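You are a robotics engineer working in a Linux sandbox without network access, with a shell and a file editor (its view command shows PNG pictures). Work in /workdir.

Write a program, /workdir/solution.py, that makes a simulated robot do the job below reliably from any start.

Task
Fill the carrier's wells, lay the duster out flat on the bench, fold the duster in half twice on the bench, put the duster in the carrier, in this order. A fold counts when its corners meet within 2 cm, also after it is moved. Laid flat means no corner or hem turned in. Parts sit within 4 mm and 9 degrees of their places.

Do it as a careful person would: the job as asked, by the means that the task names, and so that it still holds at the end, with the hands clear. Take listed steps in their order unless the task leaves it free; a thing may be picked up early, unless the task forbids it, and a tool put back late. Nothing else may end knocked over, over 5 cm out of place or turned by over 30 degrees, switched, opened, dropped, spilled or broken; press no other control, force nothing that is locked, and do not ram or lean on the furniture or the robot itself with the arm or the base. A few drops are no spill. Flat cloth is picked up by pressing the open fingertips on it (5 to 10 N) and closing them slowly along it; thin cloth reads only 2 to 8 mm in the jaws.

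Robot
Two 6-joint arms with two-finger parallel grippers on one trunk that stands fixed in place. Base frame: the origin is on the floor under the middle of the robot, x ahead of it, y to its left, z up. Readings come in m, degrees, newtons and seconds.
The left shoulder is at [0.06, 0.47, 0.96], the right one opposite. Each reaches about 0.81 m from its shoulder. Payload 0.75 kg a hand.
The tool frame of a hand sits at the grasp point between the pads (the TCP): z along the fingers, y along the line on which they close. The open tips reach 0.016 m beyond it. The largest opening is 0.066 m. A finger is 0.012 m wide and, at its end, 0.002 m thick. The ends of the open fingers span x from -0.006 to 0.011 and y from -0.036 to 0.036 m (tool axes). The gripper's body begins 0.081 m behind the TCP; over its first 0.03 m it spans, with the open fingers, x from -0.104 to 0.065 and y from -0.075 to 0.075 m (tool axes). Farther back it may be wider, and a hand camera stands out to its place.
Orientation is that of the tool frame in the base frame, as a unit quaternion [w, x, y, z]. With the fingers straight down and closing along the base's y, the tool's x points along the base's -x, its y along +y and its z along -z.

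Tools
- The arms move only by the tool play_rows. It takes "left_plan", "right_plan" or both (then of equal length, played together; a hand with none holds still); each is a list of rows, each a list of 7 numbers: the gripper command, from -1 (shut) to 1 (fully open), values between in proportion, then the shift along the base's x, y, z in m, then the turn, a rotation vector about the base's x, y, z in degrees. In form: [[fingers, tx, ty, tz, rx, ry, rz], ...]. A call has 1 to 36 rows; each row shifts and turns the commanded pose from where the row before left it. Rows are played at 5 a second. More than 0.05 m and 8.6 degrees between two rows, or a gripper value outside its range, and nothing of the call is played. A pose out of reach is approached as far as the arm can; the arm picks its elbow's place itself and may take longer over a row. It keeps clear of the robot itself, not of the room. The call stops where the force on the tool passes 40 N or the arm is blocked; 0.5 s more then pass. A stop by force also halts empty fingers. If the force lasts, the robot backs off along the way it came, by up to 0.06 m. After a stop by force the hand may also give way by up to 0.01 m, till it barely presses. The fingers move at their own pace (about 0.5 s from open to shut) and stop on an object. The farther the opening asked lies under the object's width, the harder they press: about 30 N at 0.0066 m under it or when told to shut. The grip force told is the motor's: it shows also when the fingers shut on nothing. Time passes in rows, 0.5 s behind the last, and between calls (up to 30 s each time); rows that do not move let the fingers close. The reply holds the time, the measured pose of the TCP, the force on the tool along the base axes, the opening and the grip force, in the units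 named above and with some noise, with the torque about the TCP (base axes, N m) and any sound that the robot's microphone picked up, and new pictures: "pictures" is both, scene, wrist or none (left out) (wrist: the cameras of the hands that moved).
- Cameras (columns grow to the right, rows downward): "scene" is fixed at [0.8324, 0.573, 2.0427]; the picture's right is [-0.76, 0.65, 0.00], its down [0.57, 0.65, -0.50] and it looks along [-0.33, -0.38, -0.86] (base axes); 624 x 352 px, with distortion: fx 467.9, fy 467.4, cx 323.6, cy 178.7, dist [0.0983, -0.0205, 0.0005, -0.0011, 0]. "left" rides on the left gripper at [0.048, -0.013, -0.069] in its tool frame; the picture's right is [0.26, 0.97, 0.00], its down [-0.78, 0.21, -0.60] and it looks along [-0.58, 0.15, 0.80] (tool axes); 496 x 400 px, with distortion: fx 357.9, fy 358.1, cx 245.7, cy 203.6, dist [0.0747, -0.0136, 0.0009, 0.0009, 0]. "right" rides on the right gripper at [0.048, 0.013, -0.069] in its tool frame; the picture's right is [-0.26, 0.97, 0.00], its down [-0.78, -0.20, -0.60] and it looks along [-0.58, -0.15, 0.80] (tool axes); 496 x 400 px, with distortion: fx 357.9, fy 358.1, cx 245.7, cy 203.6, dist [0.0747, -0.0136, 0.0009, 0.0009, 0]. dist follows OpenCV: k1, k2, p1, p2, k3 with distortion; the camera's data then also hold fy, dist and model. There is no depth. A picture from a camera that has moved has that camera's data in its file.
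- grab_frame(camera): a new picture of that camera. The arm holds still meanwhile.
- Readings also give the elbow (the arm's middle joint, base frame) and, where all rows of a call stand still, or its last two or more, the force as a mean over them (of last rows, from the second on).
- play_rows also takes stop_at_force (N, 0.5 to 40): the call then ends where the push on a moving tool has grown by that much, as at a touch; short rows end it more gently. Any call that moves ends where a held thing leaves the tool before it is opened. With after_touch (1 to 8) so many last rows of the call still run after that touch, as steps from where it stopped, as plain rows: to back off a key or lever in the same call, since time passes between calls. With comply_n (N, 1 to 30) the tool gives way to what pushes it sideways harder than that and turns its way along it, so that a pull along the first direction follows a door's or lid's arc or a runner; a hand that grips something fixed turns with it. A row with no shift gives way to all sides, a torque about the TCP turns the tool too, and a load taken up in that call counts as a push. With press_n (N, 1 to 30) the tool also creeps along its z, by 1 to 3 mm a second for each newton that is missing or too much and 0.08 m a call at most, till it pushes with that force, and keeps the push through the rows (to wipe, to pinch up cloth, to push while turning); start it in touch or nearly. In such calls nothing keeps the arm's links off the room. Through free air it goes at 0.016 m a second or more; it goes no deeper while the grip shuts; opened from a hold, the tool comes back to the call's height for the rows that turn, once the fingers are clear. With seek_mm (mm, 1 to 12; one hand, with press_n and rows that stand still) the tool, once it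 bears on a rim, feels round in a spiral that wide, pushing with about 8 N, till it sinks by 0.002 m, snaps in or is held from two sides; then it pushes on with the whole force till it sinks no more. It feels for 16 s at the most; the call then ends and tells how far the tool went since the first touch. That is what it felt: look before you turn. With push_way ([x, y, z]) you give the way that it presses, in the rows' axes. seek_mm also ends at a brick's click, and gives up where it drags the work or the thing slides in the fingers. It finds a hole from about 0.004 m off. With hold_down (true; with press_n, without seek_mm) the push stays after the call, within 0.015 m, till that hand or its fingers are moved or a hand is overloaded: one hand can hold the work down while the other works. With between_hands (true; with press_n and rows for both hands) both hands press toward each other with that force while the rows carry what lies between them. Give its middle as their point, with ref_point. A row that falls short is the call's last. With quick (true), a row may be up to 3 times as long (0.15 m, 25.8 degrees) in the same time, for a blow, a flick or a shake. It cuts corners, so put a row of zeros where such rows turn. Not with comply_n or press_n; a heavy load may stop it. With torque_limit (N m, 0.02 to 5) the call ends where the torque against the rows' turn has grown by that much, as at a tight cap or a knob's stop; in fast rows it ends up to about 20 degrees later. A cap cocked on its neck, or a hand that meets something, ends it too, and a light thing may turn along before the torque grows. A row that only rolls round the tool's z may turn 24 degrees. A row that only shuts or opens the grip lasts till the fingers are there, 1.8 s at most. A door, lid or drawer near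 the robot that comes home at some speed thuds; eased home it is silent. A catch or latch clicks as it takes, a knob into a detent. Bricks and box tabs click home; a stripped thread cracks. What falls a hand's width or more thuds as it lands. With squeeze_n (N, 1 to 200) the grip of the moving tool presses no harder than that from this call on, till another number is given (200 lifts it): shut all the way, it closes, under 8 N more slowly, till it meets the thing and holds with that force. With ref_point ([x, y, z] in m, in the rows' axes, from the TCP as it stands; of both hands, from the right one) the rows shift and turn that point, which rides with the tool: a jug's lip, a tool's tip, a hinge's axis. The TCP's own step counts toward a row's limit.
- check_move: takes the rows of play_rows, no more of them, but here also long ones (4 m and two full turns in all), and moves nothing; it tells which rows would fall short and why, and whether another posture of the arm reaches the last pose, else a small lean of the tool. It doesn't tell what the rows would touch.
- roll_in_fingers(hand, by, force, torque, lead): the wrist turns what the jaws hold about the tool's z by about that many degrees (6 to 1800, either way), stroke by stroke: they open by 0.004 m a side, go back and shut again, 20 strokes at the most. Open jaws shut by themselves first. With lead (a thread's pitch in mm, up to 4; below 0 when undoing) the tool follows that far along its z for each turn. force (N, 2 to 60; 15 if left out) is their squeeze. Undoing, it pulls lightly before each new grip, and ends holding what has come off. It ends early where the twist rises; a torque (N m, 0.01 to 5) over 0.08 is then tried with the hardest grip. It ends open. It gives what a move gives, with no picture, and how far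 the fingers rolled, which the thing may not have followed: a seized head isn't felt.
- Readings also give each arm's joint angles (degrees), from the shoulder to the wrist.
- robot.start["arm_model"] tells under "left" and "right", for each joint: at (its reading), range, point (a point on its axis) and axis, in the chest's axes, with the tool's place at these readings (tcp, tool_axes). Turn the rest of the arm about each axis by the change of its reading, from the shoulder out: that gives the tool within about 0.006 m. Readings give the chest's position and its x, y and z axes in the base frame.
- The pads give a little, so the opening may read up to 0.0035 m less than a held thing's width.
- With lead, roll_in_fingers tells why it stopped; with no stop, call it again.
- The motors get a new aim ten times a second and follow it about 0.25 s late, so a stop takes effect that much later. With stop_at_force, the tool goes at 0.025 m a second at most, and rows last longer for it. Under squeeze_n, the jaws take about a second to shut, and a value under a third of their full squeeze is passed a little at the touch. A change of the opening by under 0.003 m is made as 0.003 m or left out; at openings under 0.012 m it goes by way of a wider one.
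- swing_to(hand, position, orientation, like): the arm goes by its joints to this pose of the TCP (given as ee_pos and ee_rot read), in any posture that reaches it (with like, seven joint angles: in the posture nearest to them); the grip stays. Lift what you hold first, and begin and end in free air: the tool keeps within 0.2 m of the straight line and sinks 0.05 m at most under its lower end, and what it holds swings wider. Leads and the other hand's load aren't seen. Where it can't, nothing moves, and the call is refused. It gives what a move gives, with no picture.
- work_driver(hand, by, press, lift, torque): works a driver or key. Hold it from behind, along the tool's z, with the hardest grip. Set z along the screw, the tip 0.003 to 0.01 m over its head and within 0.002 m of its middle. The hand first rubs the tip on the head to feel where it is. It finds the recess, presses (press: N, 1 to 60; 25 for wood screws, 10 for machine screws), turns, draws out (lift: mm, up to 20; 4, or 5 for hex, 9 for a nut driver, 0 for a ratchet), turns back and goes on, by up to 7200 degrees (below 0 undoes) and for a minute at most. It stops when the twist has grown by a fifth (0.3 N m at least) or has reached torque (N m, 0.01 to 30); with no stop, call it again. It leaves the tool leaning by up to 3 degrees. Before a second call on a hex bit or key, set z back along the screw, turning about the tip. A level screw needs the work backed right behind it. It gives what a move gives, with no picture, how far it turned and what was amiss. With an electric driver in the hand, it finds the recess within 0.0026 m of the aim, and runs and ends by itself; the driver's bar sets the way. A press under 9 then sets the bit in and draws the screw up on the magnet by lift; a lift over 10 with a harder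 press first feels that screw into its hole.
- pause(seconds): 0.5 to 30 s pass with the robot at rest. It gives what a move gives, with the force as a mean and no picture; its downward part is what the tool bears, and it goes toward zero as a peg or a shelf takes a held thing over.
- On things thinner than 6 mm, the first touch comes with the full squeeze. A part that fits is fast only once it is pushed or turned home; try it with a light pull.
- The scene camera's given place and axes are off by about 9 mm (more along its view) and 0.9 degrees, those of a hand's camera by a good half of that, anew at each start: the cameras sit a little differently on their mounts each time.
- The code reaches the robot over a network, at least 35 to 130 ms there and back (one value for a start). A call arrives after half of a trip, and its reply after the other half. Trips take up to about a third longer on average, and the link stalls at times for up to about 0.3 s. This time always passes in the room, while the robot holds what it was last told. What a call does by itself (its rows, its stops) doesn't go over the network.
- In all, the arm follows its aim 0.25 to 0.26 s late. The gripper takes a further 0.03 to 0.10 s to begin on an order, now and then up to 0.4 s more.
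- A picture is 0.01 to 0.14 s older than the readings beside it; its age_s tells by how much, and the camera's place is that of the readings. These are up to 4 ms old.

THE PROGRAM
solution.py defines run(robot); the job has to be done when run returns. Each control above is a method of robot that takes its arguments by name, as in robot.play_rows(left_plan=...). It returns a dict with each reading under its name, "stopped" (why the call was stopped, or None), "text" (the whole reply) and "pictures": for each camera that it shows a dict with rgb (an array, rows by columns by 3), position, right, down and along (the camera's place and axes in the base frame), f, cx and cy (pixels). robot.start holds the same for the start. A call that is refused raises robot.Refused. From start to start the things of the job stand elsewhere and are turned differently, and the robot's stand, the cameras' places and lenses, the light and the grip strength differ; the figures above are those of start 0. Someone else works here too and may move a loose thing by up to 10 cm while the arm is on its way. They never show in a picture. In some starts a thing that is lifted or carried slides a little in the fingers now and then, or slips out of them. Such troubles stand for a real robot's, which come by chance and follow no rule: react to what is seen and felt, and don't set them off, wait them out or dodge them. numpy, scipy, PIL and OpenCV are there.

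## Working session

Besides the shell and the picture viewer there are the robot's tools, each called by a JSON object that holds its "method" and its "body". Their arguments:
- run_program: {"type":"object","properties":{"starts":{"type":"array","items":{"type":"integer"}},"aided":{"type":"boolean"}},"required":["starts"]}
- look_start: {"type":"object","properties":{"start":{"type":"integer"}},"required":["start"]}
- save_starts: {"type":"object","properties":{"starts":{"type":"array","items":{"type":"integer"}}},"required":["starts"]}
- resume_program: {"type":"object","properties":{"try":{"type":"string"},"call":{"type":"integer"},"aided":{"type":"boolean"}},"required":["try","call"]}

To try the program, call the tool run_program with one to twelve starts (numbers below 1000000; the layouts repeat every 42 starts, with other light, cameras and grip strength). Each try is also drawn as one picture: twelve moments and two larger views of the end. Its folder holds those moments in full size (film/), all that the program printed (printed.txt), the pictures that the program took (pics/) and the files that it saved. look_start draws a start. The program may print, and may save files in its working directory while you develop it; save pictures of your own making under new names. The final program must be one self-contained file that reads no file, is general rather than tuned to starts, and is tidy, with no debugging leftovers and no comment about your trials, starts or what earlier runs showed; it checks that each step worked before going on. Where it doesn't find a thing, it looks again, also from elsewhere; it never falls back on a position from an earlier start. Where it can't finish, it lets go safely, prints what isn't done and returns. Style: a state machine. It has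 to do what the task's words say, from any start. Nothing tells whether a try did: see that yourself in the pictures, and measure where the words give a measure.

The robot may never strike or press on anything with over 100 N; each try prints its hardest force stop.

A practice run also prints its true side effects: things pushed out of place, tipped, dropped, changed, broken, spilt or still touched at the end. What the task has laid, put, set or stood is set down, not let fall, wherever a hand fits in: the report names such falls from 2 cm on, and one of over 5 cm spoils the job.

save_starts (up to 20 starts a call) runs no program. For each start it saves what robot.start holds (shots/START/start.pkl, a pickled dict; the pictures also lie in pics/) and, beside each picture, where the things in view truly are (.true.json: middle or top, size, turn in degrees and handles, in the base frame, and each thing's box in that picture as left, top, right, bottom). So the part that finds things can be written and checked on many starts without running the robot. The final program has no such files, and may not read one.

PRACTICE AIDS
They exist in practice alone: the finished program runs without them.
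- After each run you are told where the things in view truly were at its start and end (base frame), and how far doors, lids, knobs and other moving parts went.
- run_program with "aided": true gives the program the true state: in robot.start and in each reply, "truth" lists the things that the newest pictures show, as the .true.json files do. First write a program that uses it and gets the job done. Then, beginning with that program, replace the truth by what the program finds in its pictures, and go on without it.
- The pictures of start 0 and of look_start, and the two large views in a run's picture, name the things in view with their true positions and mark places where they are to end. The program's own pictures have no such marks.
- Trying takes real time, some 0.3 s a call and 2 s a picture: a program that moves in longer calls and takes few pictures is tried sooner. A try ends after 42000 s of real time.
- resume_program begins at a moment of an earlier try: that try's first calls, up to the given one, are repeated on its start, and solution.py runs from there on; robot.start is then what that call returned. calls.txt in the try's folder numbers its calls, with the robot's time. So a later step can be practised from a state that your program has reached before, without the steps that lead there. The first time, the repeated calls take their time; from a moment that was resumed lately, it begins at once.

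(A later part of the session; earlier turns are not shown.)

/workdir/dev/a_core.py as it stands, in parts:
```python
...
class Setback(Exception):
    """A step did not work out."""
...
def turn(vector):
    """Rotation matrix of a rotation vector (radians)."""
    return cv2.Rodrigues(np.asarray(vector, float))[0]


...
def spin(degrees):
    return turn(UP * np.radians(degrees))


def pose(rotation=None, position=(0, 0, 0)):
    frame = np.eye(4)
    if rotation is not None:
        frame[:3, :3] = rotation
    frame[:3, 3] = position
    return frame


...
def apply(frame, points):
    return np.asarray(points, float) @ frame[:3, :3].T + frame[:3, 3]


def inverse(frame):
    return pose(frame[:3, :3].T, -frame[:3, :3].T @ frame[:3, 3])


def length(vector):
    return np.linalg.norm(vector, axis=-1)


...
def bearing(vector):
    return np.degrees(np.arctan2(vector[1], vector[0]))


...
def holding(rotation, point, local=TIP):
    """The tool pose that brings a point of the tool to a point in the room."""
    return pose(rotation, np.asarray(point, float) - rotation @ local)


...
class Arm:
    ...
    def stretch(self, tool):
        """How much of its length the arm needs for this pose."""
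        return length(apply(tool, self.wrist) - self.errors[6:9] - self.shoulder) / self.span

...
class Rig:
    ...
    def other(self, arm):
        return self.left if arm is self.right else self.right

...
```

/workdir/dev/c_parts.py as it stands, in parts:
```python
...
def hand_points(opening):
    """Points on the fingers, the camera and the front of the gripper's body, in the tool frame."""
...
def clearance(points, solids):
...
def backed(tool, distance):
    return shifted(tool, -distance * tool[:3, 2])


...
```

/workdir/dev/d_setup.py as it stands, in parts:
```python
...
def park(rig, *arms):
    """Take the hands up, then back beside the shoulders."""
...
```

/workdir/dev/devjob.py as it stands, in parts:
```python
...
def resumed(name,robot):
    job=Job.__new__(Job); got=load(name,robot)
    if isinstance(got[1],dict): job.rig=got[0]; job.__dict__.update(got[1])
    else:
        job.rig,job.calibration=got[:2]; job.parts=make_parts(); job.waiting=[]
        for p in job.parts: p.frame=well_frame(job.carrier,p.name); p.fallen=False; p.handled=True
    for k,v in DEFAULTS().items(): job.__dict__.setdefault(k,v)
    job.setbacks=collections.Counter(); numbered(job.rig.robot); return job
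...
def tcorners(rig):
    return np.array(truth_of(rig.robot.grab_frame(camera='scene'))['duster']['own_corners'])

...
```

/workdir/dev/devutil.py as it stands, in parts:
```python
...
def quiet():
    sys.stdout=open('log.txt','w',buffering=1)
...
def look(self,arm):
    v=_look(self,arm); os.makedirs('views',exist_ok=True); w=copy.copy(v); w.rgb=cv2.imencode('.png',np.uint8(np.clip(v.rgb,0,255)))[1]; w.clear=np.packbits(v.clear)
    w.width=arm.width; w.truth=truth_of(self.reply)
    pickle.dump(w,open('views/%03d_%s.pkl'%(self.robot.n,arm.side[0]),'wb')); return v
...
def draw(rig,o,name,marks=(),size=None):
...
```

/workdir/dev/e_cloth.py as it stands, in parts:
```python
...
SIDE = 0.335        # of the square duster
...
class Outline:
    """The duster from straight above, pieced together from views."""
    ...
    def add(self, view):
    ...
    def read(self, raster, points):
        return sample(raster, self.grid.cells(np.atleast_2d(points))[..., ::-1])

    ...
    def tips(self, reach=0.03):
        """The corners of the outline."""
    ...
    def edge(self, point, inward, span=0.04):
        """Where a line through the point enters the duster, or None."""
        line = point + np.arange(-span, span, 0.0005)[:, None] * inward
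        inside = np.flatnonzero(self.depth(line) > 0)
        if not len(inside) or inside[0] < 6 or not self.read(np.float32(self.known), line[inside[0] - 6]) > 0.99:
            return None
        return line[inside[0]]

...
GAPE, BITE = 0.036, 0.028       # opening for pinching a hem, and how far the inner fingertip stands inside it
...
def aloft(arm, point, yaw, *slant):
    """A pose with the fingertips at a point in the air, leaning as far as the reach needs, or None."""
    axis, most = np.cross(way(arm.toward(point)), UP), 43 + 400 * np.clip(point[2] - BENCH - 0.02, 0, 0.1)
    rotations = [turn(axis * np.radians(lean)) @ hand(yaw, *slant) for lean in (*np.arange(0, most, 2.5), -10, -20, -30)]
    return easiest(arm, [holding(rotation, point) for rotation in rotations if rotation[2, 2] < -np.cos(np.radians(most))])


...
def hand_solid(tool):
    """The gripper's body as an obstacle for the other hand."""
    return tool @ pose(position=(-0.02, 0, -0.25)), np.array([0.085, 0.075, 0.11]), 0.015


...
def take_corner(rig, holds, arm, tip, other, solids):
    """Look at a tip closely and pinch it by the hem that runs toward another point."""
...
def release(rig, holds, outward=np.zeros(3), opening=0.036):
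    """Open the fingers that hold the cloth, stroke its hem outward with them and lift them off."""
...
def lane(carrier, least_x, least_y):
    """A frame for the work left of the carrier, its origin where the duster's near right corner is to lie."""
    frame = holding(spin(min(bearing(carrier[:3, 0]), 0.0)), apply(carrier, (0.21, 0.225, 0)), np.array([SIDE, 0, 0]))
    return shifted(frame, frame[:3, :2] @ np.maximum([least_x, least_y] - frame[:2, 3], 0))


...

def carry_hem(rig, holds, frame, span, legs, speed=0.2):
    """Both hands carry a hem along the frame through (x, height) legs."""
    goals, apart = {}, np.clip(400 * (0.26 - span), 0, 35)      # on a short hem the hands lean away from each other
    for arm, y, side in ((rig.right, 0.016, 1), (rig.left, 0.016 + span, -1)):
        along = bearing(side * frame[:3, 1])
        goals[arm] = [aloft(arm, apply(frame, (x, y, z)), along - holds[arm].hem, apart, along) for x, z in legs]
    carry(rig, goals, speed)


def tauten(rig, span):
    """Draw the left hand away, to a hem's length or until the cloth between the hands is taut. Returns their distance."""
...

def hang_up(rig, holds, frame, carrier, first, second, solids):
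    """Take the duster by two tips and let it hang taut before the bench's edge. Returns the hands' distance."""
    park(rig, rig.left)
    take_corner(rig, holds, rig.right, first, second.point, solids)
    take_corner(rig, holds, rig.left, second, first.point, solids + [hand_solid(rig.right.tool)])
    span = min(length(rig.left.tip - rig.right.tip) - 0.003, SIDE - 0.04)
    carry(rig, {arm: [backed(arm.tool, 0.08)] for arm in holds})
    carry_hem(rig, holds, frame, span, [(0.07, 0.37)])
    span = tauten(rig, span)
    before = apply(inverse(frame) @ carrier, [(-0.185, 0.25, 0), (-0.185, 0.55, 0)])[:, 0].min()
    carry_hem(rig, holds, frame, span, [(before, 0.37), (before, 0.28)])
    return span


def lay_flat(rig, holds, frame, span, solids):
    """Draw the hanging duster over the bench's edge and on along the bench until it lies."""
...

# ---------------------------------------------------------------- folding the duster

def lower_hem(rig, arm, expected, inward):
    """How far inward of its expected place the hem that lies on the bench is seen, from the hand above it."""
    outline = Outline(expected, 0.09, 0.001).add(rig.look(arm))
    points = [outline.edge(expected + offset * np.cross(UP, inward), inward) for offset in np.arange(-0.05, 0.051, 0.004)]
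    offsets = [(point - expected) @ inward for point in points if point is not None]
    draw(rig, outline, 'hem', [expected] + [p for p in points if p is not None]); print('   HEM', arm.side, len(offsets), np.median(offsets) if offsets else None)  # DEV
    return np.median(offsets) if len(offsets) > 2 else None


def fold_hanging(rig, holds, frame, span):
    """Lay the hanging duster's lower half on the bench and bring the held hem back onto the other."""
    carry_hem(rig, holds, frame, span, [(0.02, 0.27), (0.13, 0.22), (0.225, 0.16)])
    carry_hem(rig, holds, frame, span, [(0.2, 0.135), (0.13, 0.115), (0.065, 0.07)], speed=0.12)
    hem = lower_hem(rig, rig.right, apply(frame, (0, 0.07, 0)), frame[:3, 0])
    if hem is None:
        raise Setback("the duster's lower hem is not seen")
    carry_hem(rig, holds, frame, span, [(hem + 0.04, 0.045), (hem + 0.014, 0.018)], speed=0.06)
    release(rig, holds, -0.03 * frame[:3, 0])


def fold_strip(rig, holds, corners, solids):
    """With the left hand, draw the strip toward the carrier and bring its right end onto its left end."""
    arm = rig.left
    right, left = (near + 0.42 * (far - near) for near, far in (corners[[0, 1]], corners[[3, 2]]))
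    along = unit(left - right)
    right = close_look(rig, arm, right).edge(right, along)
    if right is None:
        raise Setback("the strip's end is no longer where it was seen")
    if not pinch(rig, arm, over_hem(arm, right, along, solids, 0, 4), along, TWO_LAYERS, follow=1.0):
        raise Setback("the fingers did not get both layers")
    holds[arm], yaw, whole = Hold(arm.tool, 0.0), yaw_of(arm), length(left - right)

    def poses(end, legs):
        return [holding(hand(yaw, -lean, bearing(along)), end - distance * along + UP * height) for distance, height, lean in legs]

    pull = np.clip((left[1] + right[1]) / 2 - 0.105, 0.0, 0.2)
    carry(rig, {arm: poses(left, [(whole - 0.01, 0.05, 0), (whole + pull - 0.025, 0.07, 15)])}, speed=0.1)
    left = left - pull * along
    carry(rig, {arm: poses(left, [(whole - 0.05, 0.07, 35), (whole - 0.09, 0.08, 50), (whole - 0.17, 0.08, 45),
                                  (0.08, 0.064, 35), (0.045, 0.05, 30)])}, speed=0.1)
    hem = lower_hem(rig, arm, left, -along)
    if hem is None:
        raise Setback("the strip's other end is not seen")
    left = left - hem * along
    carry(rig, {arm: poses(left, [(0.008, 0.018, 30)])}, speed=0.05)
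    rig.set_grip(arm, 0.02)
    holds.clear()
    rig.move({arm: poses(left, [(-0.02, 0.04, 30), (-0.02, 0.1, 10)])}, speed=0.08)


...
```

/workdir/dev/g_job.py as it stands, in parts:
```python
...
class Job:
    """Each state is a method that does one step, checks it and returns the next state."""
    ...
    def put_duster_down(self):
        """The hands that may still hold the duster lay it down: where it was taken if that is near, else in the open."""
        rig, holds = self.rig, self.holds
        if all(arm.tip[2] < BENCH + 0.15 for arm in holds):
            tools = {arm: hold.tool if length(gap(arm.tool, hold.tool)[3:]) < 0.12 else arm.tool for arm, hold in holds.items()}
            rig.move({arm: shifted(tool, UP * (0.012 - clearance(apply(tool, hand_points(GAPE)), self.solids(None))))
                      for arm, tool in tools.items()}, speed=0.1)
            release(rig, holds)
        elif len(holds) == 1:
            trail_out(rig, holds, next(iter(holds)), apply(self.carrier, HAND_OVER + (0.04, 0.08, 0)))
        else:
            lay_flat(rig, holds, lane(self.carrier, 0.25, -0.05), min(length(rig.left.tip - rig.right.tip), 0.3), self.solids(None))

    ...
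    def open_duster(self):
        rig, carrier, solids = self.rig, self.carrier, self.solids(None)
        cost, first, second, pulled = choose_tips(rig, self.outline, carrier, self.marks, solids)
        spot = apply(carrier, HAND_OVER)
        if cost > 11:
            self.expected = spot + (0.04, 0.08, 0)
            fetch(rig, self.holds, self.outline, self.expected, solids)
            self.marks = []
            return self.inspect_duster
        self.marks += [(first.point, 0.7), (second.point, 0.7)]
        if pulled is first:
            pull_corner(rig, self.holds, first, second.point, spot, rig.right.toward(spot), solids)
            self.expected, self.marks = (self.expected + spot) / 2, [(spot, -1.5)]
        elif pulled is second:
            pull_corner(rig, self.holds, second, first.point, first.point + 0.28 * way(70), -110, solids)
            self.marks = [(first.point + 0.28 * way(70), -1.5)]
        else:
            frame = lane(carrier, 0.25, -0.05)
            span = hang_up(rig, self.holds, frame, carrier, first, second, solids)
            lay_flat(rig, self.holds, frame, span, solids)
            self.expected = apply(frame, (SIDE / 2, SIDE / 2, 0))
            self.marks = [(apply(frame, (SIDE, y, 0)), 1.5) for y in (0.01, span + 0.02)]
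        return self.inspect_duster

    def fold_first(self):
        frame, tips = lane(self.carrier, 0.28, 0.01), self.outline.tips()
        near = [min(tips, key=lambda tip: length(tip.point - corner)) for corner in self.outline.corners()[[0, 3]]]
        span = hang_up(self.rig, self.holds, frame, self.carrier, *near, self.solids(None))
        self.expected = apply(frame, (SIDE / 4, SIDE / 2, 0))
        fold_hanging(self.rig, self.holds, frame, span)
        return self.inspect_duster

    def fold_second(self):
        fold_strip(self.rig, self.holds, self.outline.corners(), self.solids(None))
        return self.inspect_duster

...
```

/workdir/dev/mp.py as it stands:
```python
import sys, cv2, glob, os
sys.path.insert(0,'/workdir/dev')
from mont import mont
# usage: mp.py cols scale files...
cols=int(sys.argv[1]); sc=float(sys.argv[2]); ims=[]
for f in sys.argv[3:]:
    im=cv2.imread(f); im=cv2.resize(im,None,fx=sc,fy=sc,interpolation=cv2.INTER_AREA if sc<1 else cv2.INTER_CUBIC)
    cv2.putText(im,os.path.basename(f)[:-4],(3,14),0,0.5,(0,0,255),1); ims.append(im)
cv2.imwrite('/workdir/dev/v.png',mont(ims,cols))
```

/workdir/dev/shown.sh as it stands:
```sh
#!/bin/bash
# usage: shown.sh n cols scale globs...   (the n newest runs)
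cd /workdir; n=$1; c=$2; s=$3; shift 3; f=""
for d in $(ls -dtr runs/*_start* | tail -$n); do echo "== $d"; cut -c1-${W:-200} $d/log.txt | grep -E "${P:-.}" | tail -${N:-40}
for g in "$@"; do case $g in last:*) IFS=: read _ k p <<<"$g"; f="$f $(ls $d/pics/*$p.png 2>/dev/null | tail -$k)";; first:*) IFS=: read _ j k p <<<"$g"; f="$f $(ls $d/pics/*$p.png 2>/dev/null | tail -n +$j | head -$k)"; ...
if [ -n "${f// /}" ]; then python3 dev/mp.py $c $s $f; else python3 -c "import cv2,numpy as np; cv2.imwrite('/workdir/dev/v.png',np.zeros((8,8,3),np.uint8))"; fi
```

View /workdir/dev/v.png

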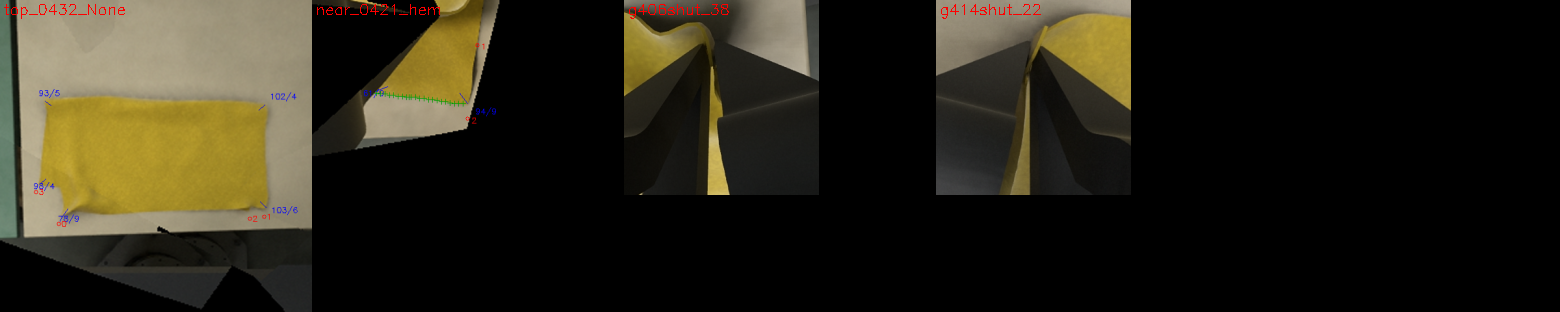

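```bash
cd /workdir; cat >> dev/devjob.py <<'E'

def trace_legs(job,split=True):
    import e_cloth
    real=e_cloth.carry
    def carry(rig,goals,speed=0.2):
        n=len(next(iter(goals.values())))
        for g in ([{a:t[i:i+1] for a,t in goals.items()} for i in range(n)] if split else [goals]):
            real(rig,g,speed); c=tcorners(rig)
            print('LEG',*[((a.tip-UP*BENCH)*1e3).round().astype(int) for a in goals],'|',*((c-UP*BENCH)*1e3).round().astype(int))
    e_cloth.carry=carry
E
cat > dev/sc.py <<'E'
import sys,glob,cv2,numpy as np
# sc.py run cols scale x0 y0 x1 y1 [first last]
r,cols,k=sys.argv[1],int(sys.argv[2]),float(sys.argv[3]); x0,y0,x1,y1=map(int,sys.argv[4:8])
d=sorted(glob.glob('/workdir/runs/*_start*'))[-1] if r=='last' else glob.glob('/workdir/runs/%s*'%r)[0]
fs=sorted(glob.glob(d+'/pics/*scene.png'))
if len(sys.argv)>8: fs=fs[int(sys.argv[8]):int(sys.argv[9])]
ims=[cv2.resize(cv2.imread(f)[y0:y1,x0:x1],None,fx=k,fy=k,interpolation=cv2.INTER_CUBIC) for f in fs]
while len(ims)%cols: ims.append(ims[0]*0)
cv2.imwrite('/workdir/dev/v.png',np.vstack([np.hstack(ims[i:i+cols]) for i in range(0,len(ims),cols)]))
E
cat > solution.py <<'E'
import sys; sys.path.insert(0,'/workdir/dev')
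from devjob import *
def run(robot):
    quiet(); job=resumed('cyc3_13',robot); job.folds=0; job.patience=2; Job.open_duster=lambda s:None; trace_legs(job); job.fold_first()
E
```

```text
(no output)
```

{"method": "resume_program", "body": {"try": "075_start13", "call": 398, "aided": true}}

```text
start 13: the program ran to its end; ended at 707 s after 45 calls; force stops 0; side effects: none; picture: runs/085_start13/film.png
truly, at the start (base frame, m): screen spray middle [0.601, -0.429, 0.796], turned -87.0 degrees; contact cleaner middle [0.593, -0.299, 0.791], turned -87.0 degrees; dusting brush middle [0.585, -0.174, 0.784], turned -87.0 degrees; heat paste middle [0.605, -0.494, 0.767], turned -87.0 degrees; solder dispenser middle [0.597, -0.364, 0.775], turned -87.0 degrees; fuse pack middle [0.589, -0.234, 0.77], turned -87.0 degrees; duster middle [0.482, 0.097, 0.761], its own corners [[0.456, 0.102, 0.741], [0.404, 0.032, 0.761], [0.609, 0.074, 0.741], [0.515, 0.204, 0.742]], 24% lying open; bench top [0.582, -0.272, 0.74], turned -88.0 degrees; carrier top [0.395, -0.292, 0.744], turned -88.0 degrees; house-call carrier middle [0.397, -0.357, 0.757], turned -88.0 degrees; long steel tray middle [0.595, -0.334, 0.746], turned -87.0 degrees
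truly, at the end (base frame, m): screen spray middle [0.473, -0.434, 0.796], turned -135.0 degrees; contact cleaner middle [0.475, -0.498, 0.791], turned -103.0 degrees; dusting brush middle [0.404, -0.436, 0.784], turned -144.0 degrees; heat paste middle [0.407, -0.499, 0.767], turned 175.0 degrees; solder dispenser middle [0.335, -0.439, 0.775], turned -95.0 degrees; fuse pack middle [0.336, -0.502, 0.77], turned -88.0 degrees; duster middle [0.347, 0.167, 0.743], its own corners [[0.27, 0.322, 0.757], [0.263, 0.005, 0.748], [0.254, 0.014, 0.741], [0.289, 0.346, 0.741]], 52% lying open; bench top [0.582, -0.272, 0.74], turned -88.0 degrees; carrier top [0.396, -0.292, 0.744], turned -88.0 degrees; blue plug middle [0.29, 0.505, 0.746], turned -88.0 degrees; white plug middle [0.285, 0.56, 0.746], turned -88.0 degrees; blue lead middle [0.421, 0.507, 0.743]; white lead middle [0.419, 0.562, 0.743]; yellow plug middle [0.292, 0.615, 0.746], turned -88.0 degrees; yellow lead middle [0.417, 0.618, 0.743]; blue plug middle [0.552, 0.513, 0.746], turned -88.0 degrees
```

```bash
cd /workdir; P='^[0-9]+ +([^c ]|c[^a])' W=185 N=60 dev/shown.sh 1 5 0.65; python3 dev/sc.py last 6 1.2 260 20 470 240
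```

```text
== runs/085_start13
407    PINCH r t=671 tip [ 0.289 -0.052  0.764] lean 3 str 0.78 F [ 1.3  0.3 -3.8] w 2.6  
415    PINCH l t=684 tip [0.283 0.234 0.765] lean 2 str 0.53 F [-0.1  0.  -3. ] w 2.2  
417 LEG [284 -48 104] [282 231 105] | [273 246 123] [270 -52 120] [547 -77   1] [544 255   1]
419 LEG [357  30 364] [355 308 368] | [348 320 389] [342  20 377] [350  11  48] [371 338  72]
421 LEG [205  29 362] [208 305 365] | [200 319 386] [191  20 378] [189  10  46] [180 339  70]
423 LEG [208  21 275] [206 313 282] | [198 327 302] [195  14 290] [206  14 -41] [216 344 -15]
425 LEG [306  27 268] [300 307 265] | [293 320 284] [292  19 283] [228   2 -41] [215 334 -23]
427 LEG [409  24 219] [410 310 216] | [404 321 235] [394  15 232] [244  20   1] [286 345   1]
429 LEG [503  26 156] [503 311 160] | [497 322 177] [485  17 166] [263  17   1] [286 346   1]
431 LEG [475  28 135] [480 310 135] | [473 321 152] [459  19 147] [263  17   1] [286 346   1]
433 LEG [409  27 116] [410 309 118] | [402 321 135] [394  19 129] [262  17   1] [287 347   1]
435 LEG [345  24  70] [346 310  72] | [338 324  89] [330  16  82] [262  17   1] [287 347   1]
436    HEM right 21 -0.0004999999999999449
438 LEG [322  27  50] [319 309  46] | [310 323  63] [309  20  64] [262  17   1] [287 347   1]
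440 LEG [292  24  18] [294 308  19] | [285 323  36] [278  18  32] [254  14   1] [289 346   1]
```

View /workdir/dev/v.png

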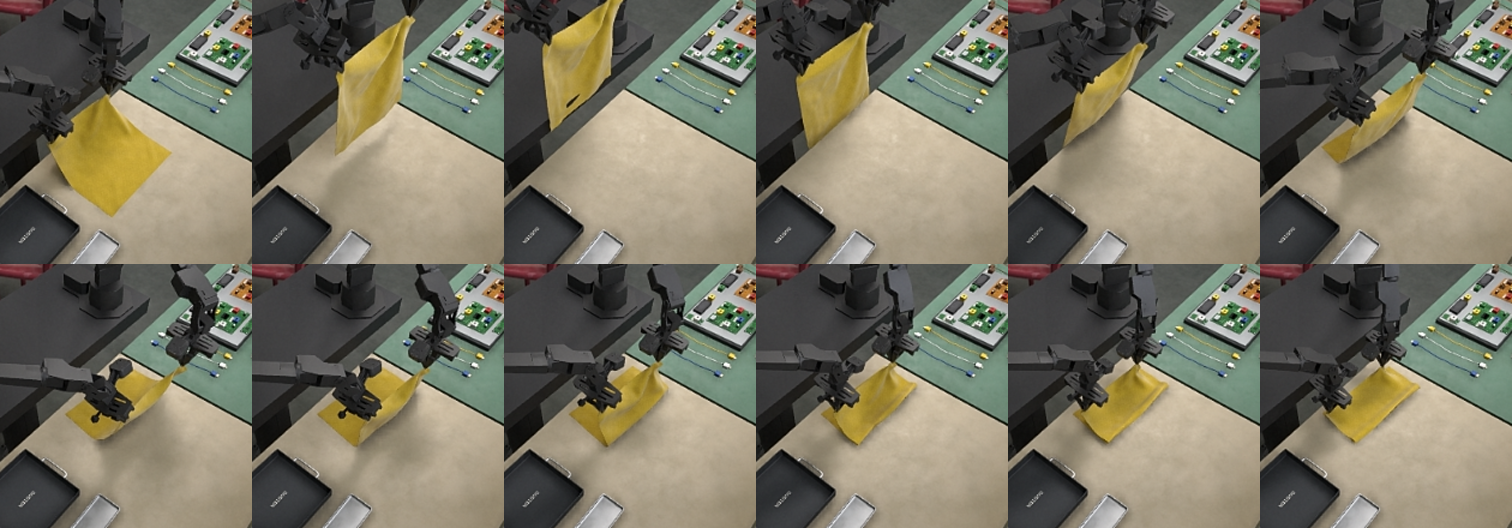

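```bash
cd /workdir; cp dev/e_cloth.py dev/old/e_cloth_v3.py; python3 - <<'E'
s=open('dev/e_cloth.py').read()
a=s.index('def lower_hem('); b=s.index('def fold_strip(')
s=s[:a]+'''def hem_offset(outline, expected, inward, half=0.04):
    """How far inward of its expected place a hem lies, or None where it is not seen."""
    points = [outline.edge(expected + offset * np.cross(UP, inward), inward) for offset in np.arange(-half, half, 0.003)]
    offsets = [(point - expected) @ inward for point in points if point is not None]
    print('   HEM', len(offsets), np.round(np.percentile(offsets, [10, 50, 90]) * 1e3) if offsets else None)  # DEV
    return np.median(offsets) if len(offsets) > 2 else None


def fold_square(rig, holds, corners):
    """Lift the held near hem, which draws the far half nearer, and bring it over onto the far hem."""
    frame, span = pose(spin(bearing(corners[1] - corners[0] + corners[2] - corners[3])), corners[0]), SIDE - 0.037
    frame = holding(frame[:3, :3], corners.mean(0), np.array([SIDE / 2, span / 2 + 0.016, 0]))
    ahead, across, far = frame[:3, 0], frame[:3, 1], 0.2
    carry_hem(rig, holds, frame, span, [(0.025, 0.07), (0.01, 0.16), (-0.02, 0.16)], speed=0.08)
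    carry_hem(rig, holds, frame, span, [(0.035, 0.145), (0.08, 0.125), (0.115, 0.1)], speed=0.1)
    hems, sides = [], []
    for arm, y, side in ((rig.right, 0.0, 1), (rig.left, SIDE - 0.005, -1)):
        corner = apply(frame, (far, y, 0))
        outline = Outline(corner, 0.09, 0.001).add(rig.look(arm))
        draw(rig, outline, 'hem', [corner])  # DEV
        hems.append(hem_offset(outline, corner + side * 0.04 * across, -ahead, 0.02))
        if hems[-1] is None:
            raise Setback("the duster's far hem is not seen")
        offset = hem_offset(outline, corner - (hems[-1] + 0.025) * ahead, side * across, 0.015)
        sides += [] if offset is None else [side * offset]
    skew = (hems[1] - hems[0]) / (SIDE - 0.085)
    lower = frame @ pose(turn(UP * skew), (far - np.mean(hems), span / 2 + 0.016 + (np.mean(sides) if sides else 0), 0))
    goals = {}
    for arm, side in ((rig.right, 1), (rig.left, -1)):
        flap = np.clip(BITE + np.mean(hems) - side * skew * span / 2, 0.015, 0.04)     # a deep hold drew its side nearer
        print('   FLAP %.3f' % flap)  # DEV
        goals[arm] = [aloft(arm, apply(lower, (-flap - short, -side * span / 2, z)), bearing(side * lower[:3, 1]) - holds[arm].hem)
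                      for short, z in ((0.022, 0.06), (0.005, 0.03), (0.0, 0.015))]
    carry(rig, goals, speed=0.06)
    release(rig, holds, 0.03 * ahead)


'''+s[b:]
s=s.replace("hem = lower_hem(rig, arm, left, -along)","outline = Outline(left, 0.09, 0.001).add(rig.look(arm))\n    draw(rig, outline, 'hem', [left])  # DEV\n    hem = hem_offset(outline, left, -along)")
open('dev/e_cloth.py','w').write(s)
s=open('dev/g_job.py').read()
a=s.index('    def fold_first('); b=s.index('    def fold_second(')
s=s[:a]+'''    def fold_first(self):
        rig, corners, solids = self.rig, self.outline.corners(), self.solids(None)
        first, second = (min(self.outline.tips(), key=lambda tip: length(tip.point - corner)) for corner in corners[[0, 3]])
        take_hem(rig, self.holds, first, second, solids)
        self.expected = self.expected - (0.05, 0, 0)
        fold_square(rig, self.holds, corners)
        return self.inspect_duster

'''+s[b:]
s=s.replace("            span = hang_up(rig, self.holds, frame, carrier, first, second, solids)","            take_hem(rig, self.holds, first, second, solids)\n            span = hang_up(rig, self.holds, frame, carrier)")
open('dev/g_job.py','w').write(s)
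s=open('dev/e_cloth.py').read()
s=s.replace('''def hang_up(rig, holds, frame, carrier, first, second, solids):
    """Take the duster by two tips and let it hang taut before the bench's edge. Returns the hands' distance."""
    park(rig, rig.left)
    take_corner(rig, holds, rig.right, first, second.point, solids)
    take_corner(rig, holds, rig.left, second, first.point, solids + [hand_solid(rig.right.tool)])
''','''def take_hem(rig, holds, first, second, solids):
    """The right hand takes one tip, then the left hand the other."""
    park(rig, rig.left)
    take_corner(rig, holds, rig.right, first, second.point, solids)
    take_corner(rig, holds, rig.left, second, first.point, solids + [hand_solid(rig.right.tool)])


def hang_up(rig, holds, frame, carrier):
    """Let the duster hang taut from both hands before the bench's edge. Returns the hands' distance."""
''')
open('dev/e_cloth.py','w').write(s)
E
cat > solution.py <<'E'
import sys; sys.path.insert(0,'/workdir/dev')
from devjob import *
def run(robot):
    quiet(); job=resumed('cyc3_13',robot); job.folds=0; job.patience=2; Job.open_duster=lambda s:None; trace_legs(job,False); job.run(job.fold_first)
E
```

```text
(no output)
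```

{"method": "resume_program", "body": {"try": "075_start13", "call": 398, "aided": true}}

```text
start 13: the program crashed; ended at 684 s after 17 calls; force stops 0; side effects: hc cloth is still touched; picture: runs/086_start13/film.png
truly, at the start (base frame, m): screen spray middle [0.601, -0.429, 0.796], turned -87.0 degrees; contact cleaner middle [0.593, -0.299, 0.791], turned -87.0 degrees; dusting brush middle [0.585, -0.174, 0.784], turned -87.0 degrees; heat paste middle [0.605, -0.494, 0.767], turned -87.0 degrees; solder dispenser middle [0.597, -0.364, 0.775], turned -87.0 degrees; fuse pack middle [0.589, -0.234, 0.77], turned -87.0 degrees; duster middle [0.482, 0.097, 0.761], its own corners [[0.456, 0.102, 0.741], [0.404, 0.032, 0.761], [0.609, 0.074, 0.741], [0.515, 0.204, 0.742]], 24% lying open; bench top [0.582, -0.272, 0.74], turned -88.0 degrees; carrier top [0.395, -0.292, 0.744], turned -88.0 degrees; house-call carrier middle [0.397, -0.357, 0.757], turned -88.0 degrees; long steel tray middle [0.595, -0.334, 0.746], turned -87.0 degrees
truly, at the end (base frame, m): screen spray middle [0.473, -0.434, 0.796], turned -135.0 degrees; contact cleaner middle [0.475, -0.498, 0.791], turned -103.0 degrees; dusting brush middle [0.404, -0.436, 0.784], turned -144.0 degrees; heat paste middle [0.407, -0.499, 0.767], turned 175.0 degrees; solder dispenser middle [0.335, -0.439, 0.775], turned -95.0 degrees; fuse pack middle [0.336, -0.502, 0.77], turned -88.0 degrees; duster middle [0.406, 0.093, 0.745], its own corners [[0.274, 0.258, 0.767], [0.272, -0.056, 0.778], [0.575, -0.07, 0.741], [0.564, 0.262, 0.741]], 91% lying open; bench top [0.582, -0.272, 0.74], turned -88.0 degrees; carrier top [0.396, -0.292, 0.744], turned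 -88.0 degrees; blue plug middle [0.29, 0.505, 0.746], turned -88.0 degrees; blue lead middle [0.421, 0.507, 0.743]; white plug middle [0.285, 0.56, 0.746], turned -88.0 degrees; white lead middle [0.419, 0.562, 0.743]; yellow plug middle [0.292, 0.615, 0.746], turned -88.0 degrees; house-call carrier middle [0.398, -0.357, 0.757], turned -88.0 degrees; blue plug middle [0.552, 0.513, 0.746], turned -88.0 degrees
415 Traceback (most recent call last):
415   File "<frozen runpy>", line 203, in _run_module_as_main
415   File "<frozen runpy>", line 88, in _run_code
415   File "solution.py", line 4, in run
    quiet(); job=resumed('cyc3_13',robot); job.folds=0; job.patience=2; Job.open_duster=lambda s:None; trace_legs(job,False); job.run(job.fold_first)
                                                                                                                              ~~~~~~~^^^^^^^^^^^^^^^^
415   File "/workdir/dev/g_job.py", line 32, in run
    state = state()
415   File "/workdir/dev/g_job.py", line 182, in fold_first
    self.expected = self.expected - (0.05, 0, 0)
                    ~~~~~~~~~~~~~~^~~~~~~~~~~~~~
415 TypeError: unsupported operand type(s) for -: 'NoneType' and 'tuple'
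```

```bash
cd /workdir; P='^[0-9]+ +([^c ]|c[^a])' W=185 N=60 dev/shown.sh 1 4 0.75 'top_*.png' 'near_*hem.png'
```

```text
== runs/086_start13
407    PINCH r t=671 tip [ 0.285 -0.05   0.764] lean 3 str 0.78 F [-1.1  0.6 -3.3] w 2.4  
415    PINCH l t=684 tip [0.283 0.235 0.765] lean 3 str 0.53 F [-0.2 -0.1 -3.2] w 1.9  
```

View /workdir/dev/v.png

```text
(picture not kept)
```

```bash
cd /workdir; sed -i 's/self.expected = self.expected - (0.05, 0, 0)/self.expected = self.outline.middle - (0.05, 0, 0)/' dev/g_job.py
cat >> dev/devjob.py <<'E'

def guarded(f):
    def run(robot):
        quiet()
        try: f(robot)
        except Exception:
            import traceback; print('CRASH',' | '.join(l.strip() for l in traceback.format_exc().split('\n')[-9:] if '^^' not in l and l.strip())[-420:],file=sys.__stdout__)
    return run
E
cat > solution.py <<'E'
import sys; sys.path.insert(0,'/workdir/dev')
from devjob import *
@guarded
def run(robot):
    job=resumed('cyc3_13',robot); job.folds=0; job.patience=2; Job.open_duster=lambda s:None; trace_legs(job,False); job.run(job.fold_first)
E
```

```text
(no output)
```

{"method": "resume_program", "body": {"try": "075_start13", "call": 398, "aided": true}}

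```text
start 13: the program ran to its end; ended at 711 s after 35 calls; force stops 0; side effects: none; picture: runs/087_start13/film.png
truly, at the start (base frame, m): screen spray middle [0.601, -0.429, 0.796], turned -87.0 degrees; contact cleaner middle [0.593, -0.299, 0.791], turned -87.0 degrees; dusting brush middle [0.585, -0.174, 0.784], turned -87.0 degrees; heat paste middle [0.605, -0.494, 0.767], turned -87.0 degrees; solder dispenser middle [0.597, -0.364, 0.775], turned -87.0 degrees; fuse pack middle [0.589, -0.234, 0.77], turned -87.0 degrees; duster middle [0.482, 0.097, 0.761], its own corners [[0.456, 0.102, 0.741], [0.404, 0.032, 0.761], [0.609, 0.074, 0.741], [0.515, 0.204, 0.742]], 24% lying open; bench top [0.582, -0.272, 0.74], turned -88.0 degrees; carrier top [0.395, -0.292, 0.744], turned -88.0 degrees; house-call carrier middle [0.397, -0.357, 0.757], turned -88.0 degrees; long steel tray middle [0.595, -0.334, 0.746], turned -87.0 degrees
truly, at the end (base frame, m): screen spray middle [0.473, -0.434, 0.796], turned -135.0 degrees; contact cleaner middle [0.475, -0.498, 0.791], turned -103.0 degrees; dusting brush middle [0.404, -0.436, 0.784], turned -144.0 degrees; heat paste middle [0.407, -0.499, 0.767], turned 175.0 degrees; solder dispenser middle [0.335, -0.439, 0.775], turned -95.0 degrees; fuse pack middle [0.336, -0.502, 0.77], turned -88.0 degrees; duster middle [0.377, 0.079, 0.743], its own corners [[0.407, 0.232, 0.774], [0.408, -0.077, 0.76], [0.45, -0.082, 0.741], [0.45, 0.245, 0.741]], 46% lying open; bench top [0.582, -0.272, 0.74], turned -88.0 degrees; carrier top [0.396, -0.292, 0.744], turned -88.0 degrees; house-call carrier middle [0.398, -0.357, 0.757], turned -88.0 degrees; folded blue t-shirt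 middle [0.484, -0.759, 0.769], turned -87.0 degrees; folded blue t-shirt middle [0.491, -0.766, 0.749], turned -90.0 degrees; long steel tray middle [0.595, -0.334, 0.746], turned -86.0 degrees
```

```bash
cd /workdir; P='^[0-9]+ +([^c ]|c[^a])' W=185 N=60 dev/shown.sh 1 4 0.75 'top_*.png' 'near_*hem.png'
```

```text
== runs/087_start13
407    PINCH r t=671 tip [ 0.286 -0.051  0.765] lean 2 str 0.78 F [-0.6  1.4 -3.3] w 2.6  
415    PINCH l t=684 tip [0.281 0.235 0.765] lean 3 str 0.53 F [ 0.3 -0.4 -4.1] w 2.2  
417 LEG [242 -56 161] [250 235 160] | [240 254 160] [229 -61 176] [446 -83   1] [448 247   1]
419 LEG [377 -58  98] [382 236  98] | [373 254  97] [365 -64 113] [446 -83   1] [448 247   1]
420    HEM 14 [3. 3. 4.]
420    HEM 10 [-6. -6. -4.]
421    HEM 14 [11. 12. 12.]
421    HEM 10 [4. 4. 5.]
421    FLAP 0.030
421    FLAP 0.040
423 LEG [423 -66  14] [414 228  15] | [403 245  12] [410 -73  27] [446 -83   1] [449 246   1]
433    SHAPE area 0.0507 sides [150. 336. 150. 340.] corners [ -5. -12.   1.  -6.] strays [-6.  0. -2. -3.] [4. 3. 2. 3.] at [ 0.3073 -0.0904]
433    TRUE open 0.46 top 0.774 pairs(01 12 23 30 02 13) [309.  46. 327.  56. 319. 325.] z [34. 20.  1.  1.]
433 STATE folds None t=711
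```

View /workdir/dev/v.png

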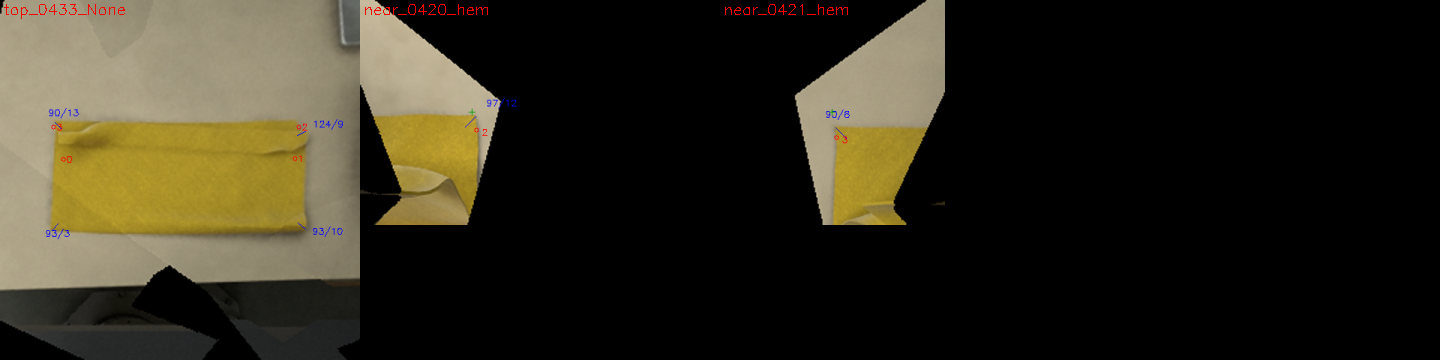

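```bash
cd /workdir; python3 - <<'E'
s=open('dev/e_cloth.py').read()
a=s.index('def fold_square('); b=s.index('def fold_strip(')
s=s[:a]+'''def fold_hanging(rig, holds, frame, span):
    """Lay the hanging duster's lower half on the bench and bring the held hem back onto the other."""
    ahead, across, middle = frame[:3, 0], frame[:3, 1], 0.016 + span / 2
    carry_hem(rig, holds, frame, span, [(-0.02, 0.26), (0.09, 0.21), (0.18, 0.16)], speed=0.15)
    carry_hem(rig, holds, frame, span, [(0.225, 0.16)], speed=0.06)
    carry_hem(rig, holds, frame, span, [(0.185, 0.14), (0.125, 0.125), (0.075, 0.09)], speed=0.1, slant=-10)
    hems, sides = [], []
    for arm, side in ((rig.right, 1), (rig.left, -1)):
        corner = apply(frame, (0, middle - side * SIDE / 2, 0))
        outline = Outline(corner, 0.09, 0.001).add(rig.look(arm))
        draw(rig, outline, 'hem', [corner])  # DEV
        hems.append(hem_offset(outline, corner + side * 0.045 * across, ahead, 0.02))
        if hems[-1] is None:
            raise Setback("the duster's lower hem is not seen")
        offset = hem_offset(outline, corner + (hems[-1] + 0.02) * ahead, side * across, 0.012)
        sides += [] if offset is None else [side * offset]
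    skew = (hems[0] - hems[1]) / (SIDE - 0.09)
    lower = frame @ pose(turn(UP * skew), (np.mean(hems), middle + (np.mean(sides) if sides else -skew * SIDE), 0))
    goals = {}
    for arm, side in ((rig.right, 1), (rig.left, -1)):
        flap = np.clip(BITE + np.mean(hems) + side * skew * span / 2, 0.015, 0.04)     # a deep hold drew its side farther
        print('   FLAP %.3f' % flap)  # DEV
        goals[arm] = [aloft(arm, apply(lower, (flap + short, -side * span / 2, z)), bearing(side * lower[:3, 1]) - holds[arm].hem,
                            20, bearing(ahead)) for short, z in ((0.02, 0.055), (0.004, 0.028), (0.0, 0.014))]
    carry(rig, goals, speed=0.06)
    release(rig, holds, -0.03 * ahead)


'''+s[b:]
s=s.replace('''def carry_hem(rig, holds, frame, span, legs, speed=0.2):''','''def carry_hem(rig, holds, frame, span, legs, speed=0.2, slant=0):''').replace("goals, apart = {}, np.clip(400 * (0.26 - span), 0, 35)      #","goals, apart = {}, slant + np.clip(400 * (0.26 - span), 0, 35)      #")
a=s.index('def hang_up('); b=s.index('# ---------------------------------------------------------------- folding')
s=s[:a]+'''def hang_up(rig, holds, frame):
    """Let the duster hang taut from both hands. Returns their distance."""
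    span = min(length(rig.left.tip - rig.right.tip) - 0.003, SIDE - 0.04)
    carry(rig, {arm: [backed(arm.tool, 0.08)] for arm in holds})
    carry_hem(rig, holds, frame, span, [(0.07, 0.37)])
    return tauten(rig, span)


def dip(rig, holds, frame, span, carrier):
    """Lower the hanging duster before the bench's edge, to be drawn over it."""
    before = apply(inverse(frame) @ carrier, [(-0.185, 0.25, 0), (-0.185, 0.55, 0)])[:, 0].min()
    carry_hem(rig, holds, frame, span, [(before, 0.37), (before, 0.28)])


def lay_away(rig, holds, frame, span, solids):
    """Draw the hanging duster along the bench, away from the robot, until it lies."""
    arm, yaw = rig.right, bearing(frame[:3, 0]) + 90 - holds[rig.right].hem
    ends = itertools.product(np.arange(0.33, 0.2, -0.005), np.arange(0.015, 0.066, 0.005))
    for reach, height in sorted(ends, key=lambda end: end[1] - 0.8 * end[0] + 3 * max(0.0, 0.315 - end[0])):
        last = aloft(arm, apply(frame, (reach, 0.016, height)), yaw)
        if last is not None and arm.stretch(last) < 0.96 and clearance(apply(last, hand_points(GAPE)), solids) > 0.003:
            break
    print('   release at %.3f %.3f' % (reach, height))  # DEV
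    carry_hem(rig, holds, frame, span, [(0.045, 0.26), (0.155, 0.19), (0.25, 0.09), (reach, height)])
    release(rig, holds, 0.035 * frame[:3, 0])


def lay_back(rig, holds, frame, span):
    """Draw the hanging duster along the bench, toward the robot, until it lies."""
    arm, yaw = rig.right, bearing(frame[:3, 0]) + 90 - holds[rig.right].hem
    reach = next((x for x in np.arange(0.45, 0.3, -0.01) if aloft(arm, apply(frame, (x + 0.005, 0.016, 0.35)), yaw) is not None), 0.3)
    print('   reach %.3f' % reach)  # DEV
    carry_hem(rig, holds, frame, span, [(reach, 0.35), (reach - 0.015, 0.31)])
    carry_hem(rig, holds, frame, span, [(reach - 0.12, 0.24), (0.13, 0.09), (0.04, 0.014)], speed=0.15)
    release(rig, holds, -0.025 * frame[:3, 0])


'''+s[b:]
open('dev/e_cloth.py','w').write(s)
s=open('dev/g_job.py').read()
s=s.replace('''        self.expected = self.outline.middle - (0.05, 0, 0)
        fold_square(rig, self.holds, corners)
''','''        frame, span = lane(self.carrier, 0.31, 0.01), SIDE - 0.037
        hang_up(rig, self.holds, frame)
        dip(rig, self.holds, frame, span, self.carrier)
        self.expected = apply(frame, (SIDE / 4, SIDE / 2, 0))
        fold_hanging(rig, self.holds, frame, span)
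''')
s=s.replace('''            span = hang_up(rig, self.holds, frame, carrier)
            lay_flat(rig, self.holds, frame, span, solids)
            self.expected = apply(frame, (SIDE / 2, SIDE / 2, 0))
            self.marks = [(apply(frame, (SIDE, y, 0)), 1.5) for y in (0.01, span + 0.02)]
''','''            span, near = hang_up(rig, self.holds, frame), np.cross(first.inward + second.inward, second.point - first.point)[2] > 0
            self.expected = apply(frame, (SIDE / 2, SIDE / 2, 0))
            self.marks = [(apply(frame, (0 if near else SIDE, y, 0)), 1.5) for y in (0.01, span + 0.02)]
            if near:
                lay_back(rig, self.holds, frame, span)
            else:
                dip(rig, self.holds, frame, span, carrier)
                lay_away(rig, self.holds, frame, span, solids)
''').replace("lay_flat(rig, holds, lane(self.carrier, 0.25, -0.05), min(length(rig.left.tip - rig.right.tip), 0.3), self.solids(None))","lay_back(rig, holds, lane(self.carrier, 0.25, -0.05), min(length(rig.left.tip - rig.right.tip), 0.3))")
open('dev/g_job.py','w').write(s)
E
```

```text
(no output)
```

{"method": "resume_program", "body": {"try": "075_start13", "call": 398, "aided": true}}

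```text
start 13: the program ran to its end; ended at 720 s after 43 calls; force stops 0; side effects: none; picture: runs/088_start13/film.png
truly, at the start (base frame, m): screen spray middle [0.601, -0.429, 0.796], turned -87.0 degrees; contact cleaner middle [0.593, -0.299, 0.791], turned -87.0 degrees; dusting brush middle [0.585, -0.174, 0.784], turned -87.0 degrees; heat paste middle [0.605, -0.494, 0.767], turned -87.0 degrees; solder dispenser middle [0.597, -0.364, 0.775], turned -87.0 degrees; fuse pack middle [0.589, -0.234, 0.77], turned -87.0 degrees; duster middle [0.482, 0.097, 0.761], its own corners [[0.456, 0.102, 0.741], [0.404, 0.032, 0.761], [0.609, 0.074, 0.741], [0.515, 0.204, 0.742]], 24% lying open; bench top [0.582, -0.272, 0.74], turned -88.0 degrees; carrier top [0.395, -0.292, 0.744], turned -88.0 degrees; house-call carrier middle [0.397, -0.357, 0.757], turned -88.0 degrees; long steel tray middle [0.595, -0.334, 0.746], turned -87.0 degrees
truly, at the end (base frame, m): screen spray middle [0.473, -0.434, 0.796], turned -135.0 degrees; contact cleaner middle [0.475, -0.498, 0.791], turned -103.0 degrees; dusting brush middle [0.404, -0.436, 0.784], turned -144.0 degrees; heat paste middle [0.407, -0.499, 0.767], turned 175.0 degrees; solder dispenser middle [0.335, -0.439, 0.775], turned -95.0 degrees; fuse pack middle [0.336, -0.502, 0.77], turned -88.0 degrees; duster middle [0.372, 0.184, 0.744], its own corners [[0.352, 0.351, 0.743], [0.281, 0.047, 0.742], [0.285, 0.027, 0.741], [0.325, 0.356, 0.741]], 45% lying open; bench top [0.582, -0.272, 0.74], turned -88.0 degrees; carrier top [0.396, -0.292, 0.744], turned -88.0 degrees; house-call carrier middle [0.398, -0.357, 0.757], turned -88.0 degrees; folded blue t-shirt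 middle [0.484, -0.759, 0.769], turned -87.0 degrees; folded blue t-shirt middle [0.491, -0.766, 0.749], turned -90.0 degrees; long steel tray middle [0.595, -0.334, 0.746], turned -86.0 degrees
```

```bash
cd /workdir; P='^[0-9]+ +([^c ]|c[^a])' W=185 N=60 dev/shown.sh 1 4 0.75 'top_*.png' 'near_*hem.png'
```

```text
== runs/088_start13
407    PINCH r t=671 tip [ 0.289 -0.052  0.765] lean 3 str 0.78 F [ 1.7  1.  -3.7] w 2.6  
415    PINCH l t=684 tip [0.284 0.233 0.765] lean 3 str 0.53 F [ 0.3  0.  -2.9] w 2.2  
417 LEG [284 -49 104] [279 229 105] | [269 249 105] [270 -53 120] [546 -76   1] [542 255   1]
419 LEG [389  30 366] [386 308 367] | [378 324 370] [372  21 379] [406  11  51] [420 338  73]
421 LEG [205  28 265] [205 322 277] | [195 341 279] [191  21 281] [207  26 -49] [205 356 -20]
423 LEG [485  28 153] [490 321 155] | [482 339 155] [469  20 166] [250  34   1] [285 361   1]
425 LEG [534  27 156] [533 322 155] | [525 338 155] [515  18 166] [292  28   1] [322 356   1]
427 LEG [379  24  95] [383 324  98] | [374 342 101] [362  19 109] [289  28   1] [325 356   1]
428    HEM 11 [-6. -4. -2.]
428    HEM 0 None
429    HEM 14 [19. 21. 22.]
429    HEM 0 None
429    FLAP 0.021
429    FLAP 0.040
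431 LEG [329  57  18] [374 353  15] | [365 371  14] [309  52  30] [287  30   1] [325 356   1]
441    SHAPE area 0.0498 sides [153. 336. 148. 329.] corners [ -6.  -5. -16.   2.] strays [ -2. -14.  -8.  -3.] [5. 3. 5. 8.] at [0.2949 0.0265]
441    TRUE open 0.45 top 0.772 pairs(01 12 23 30 02 13) [312.  20. 331.  28. 331. 312.] z [3. 2. 1. 1.]
441 STATE folds None t=720
```

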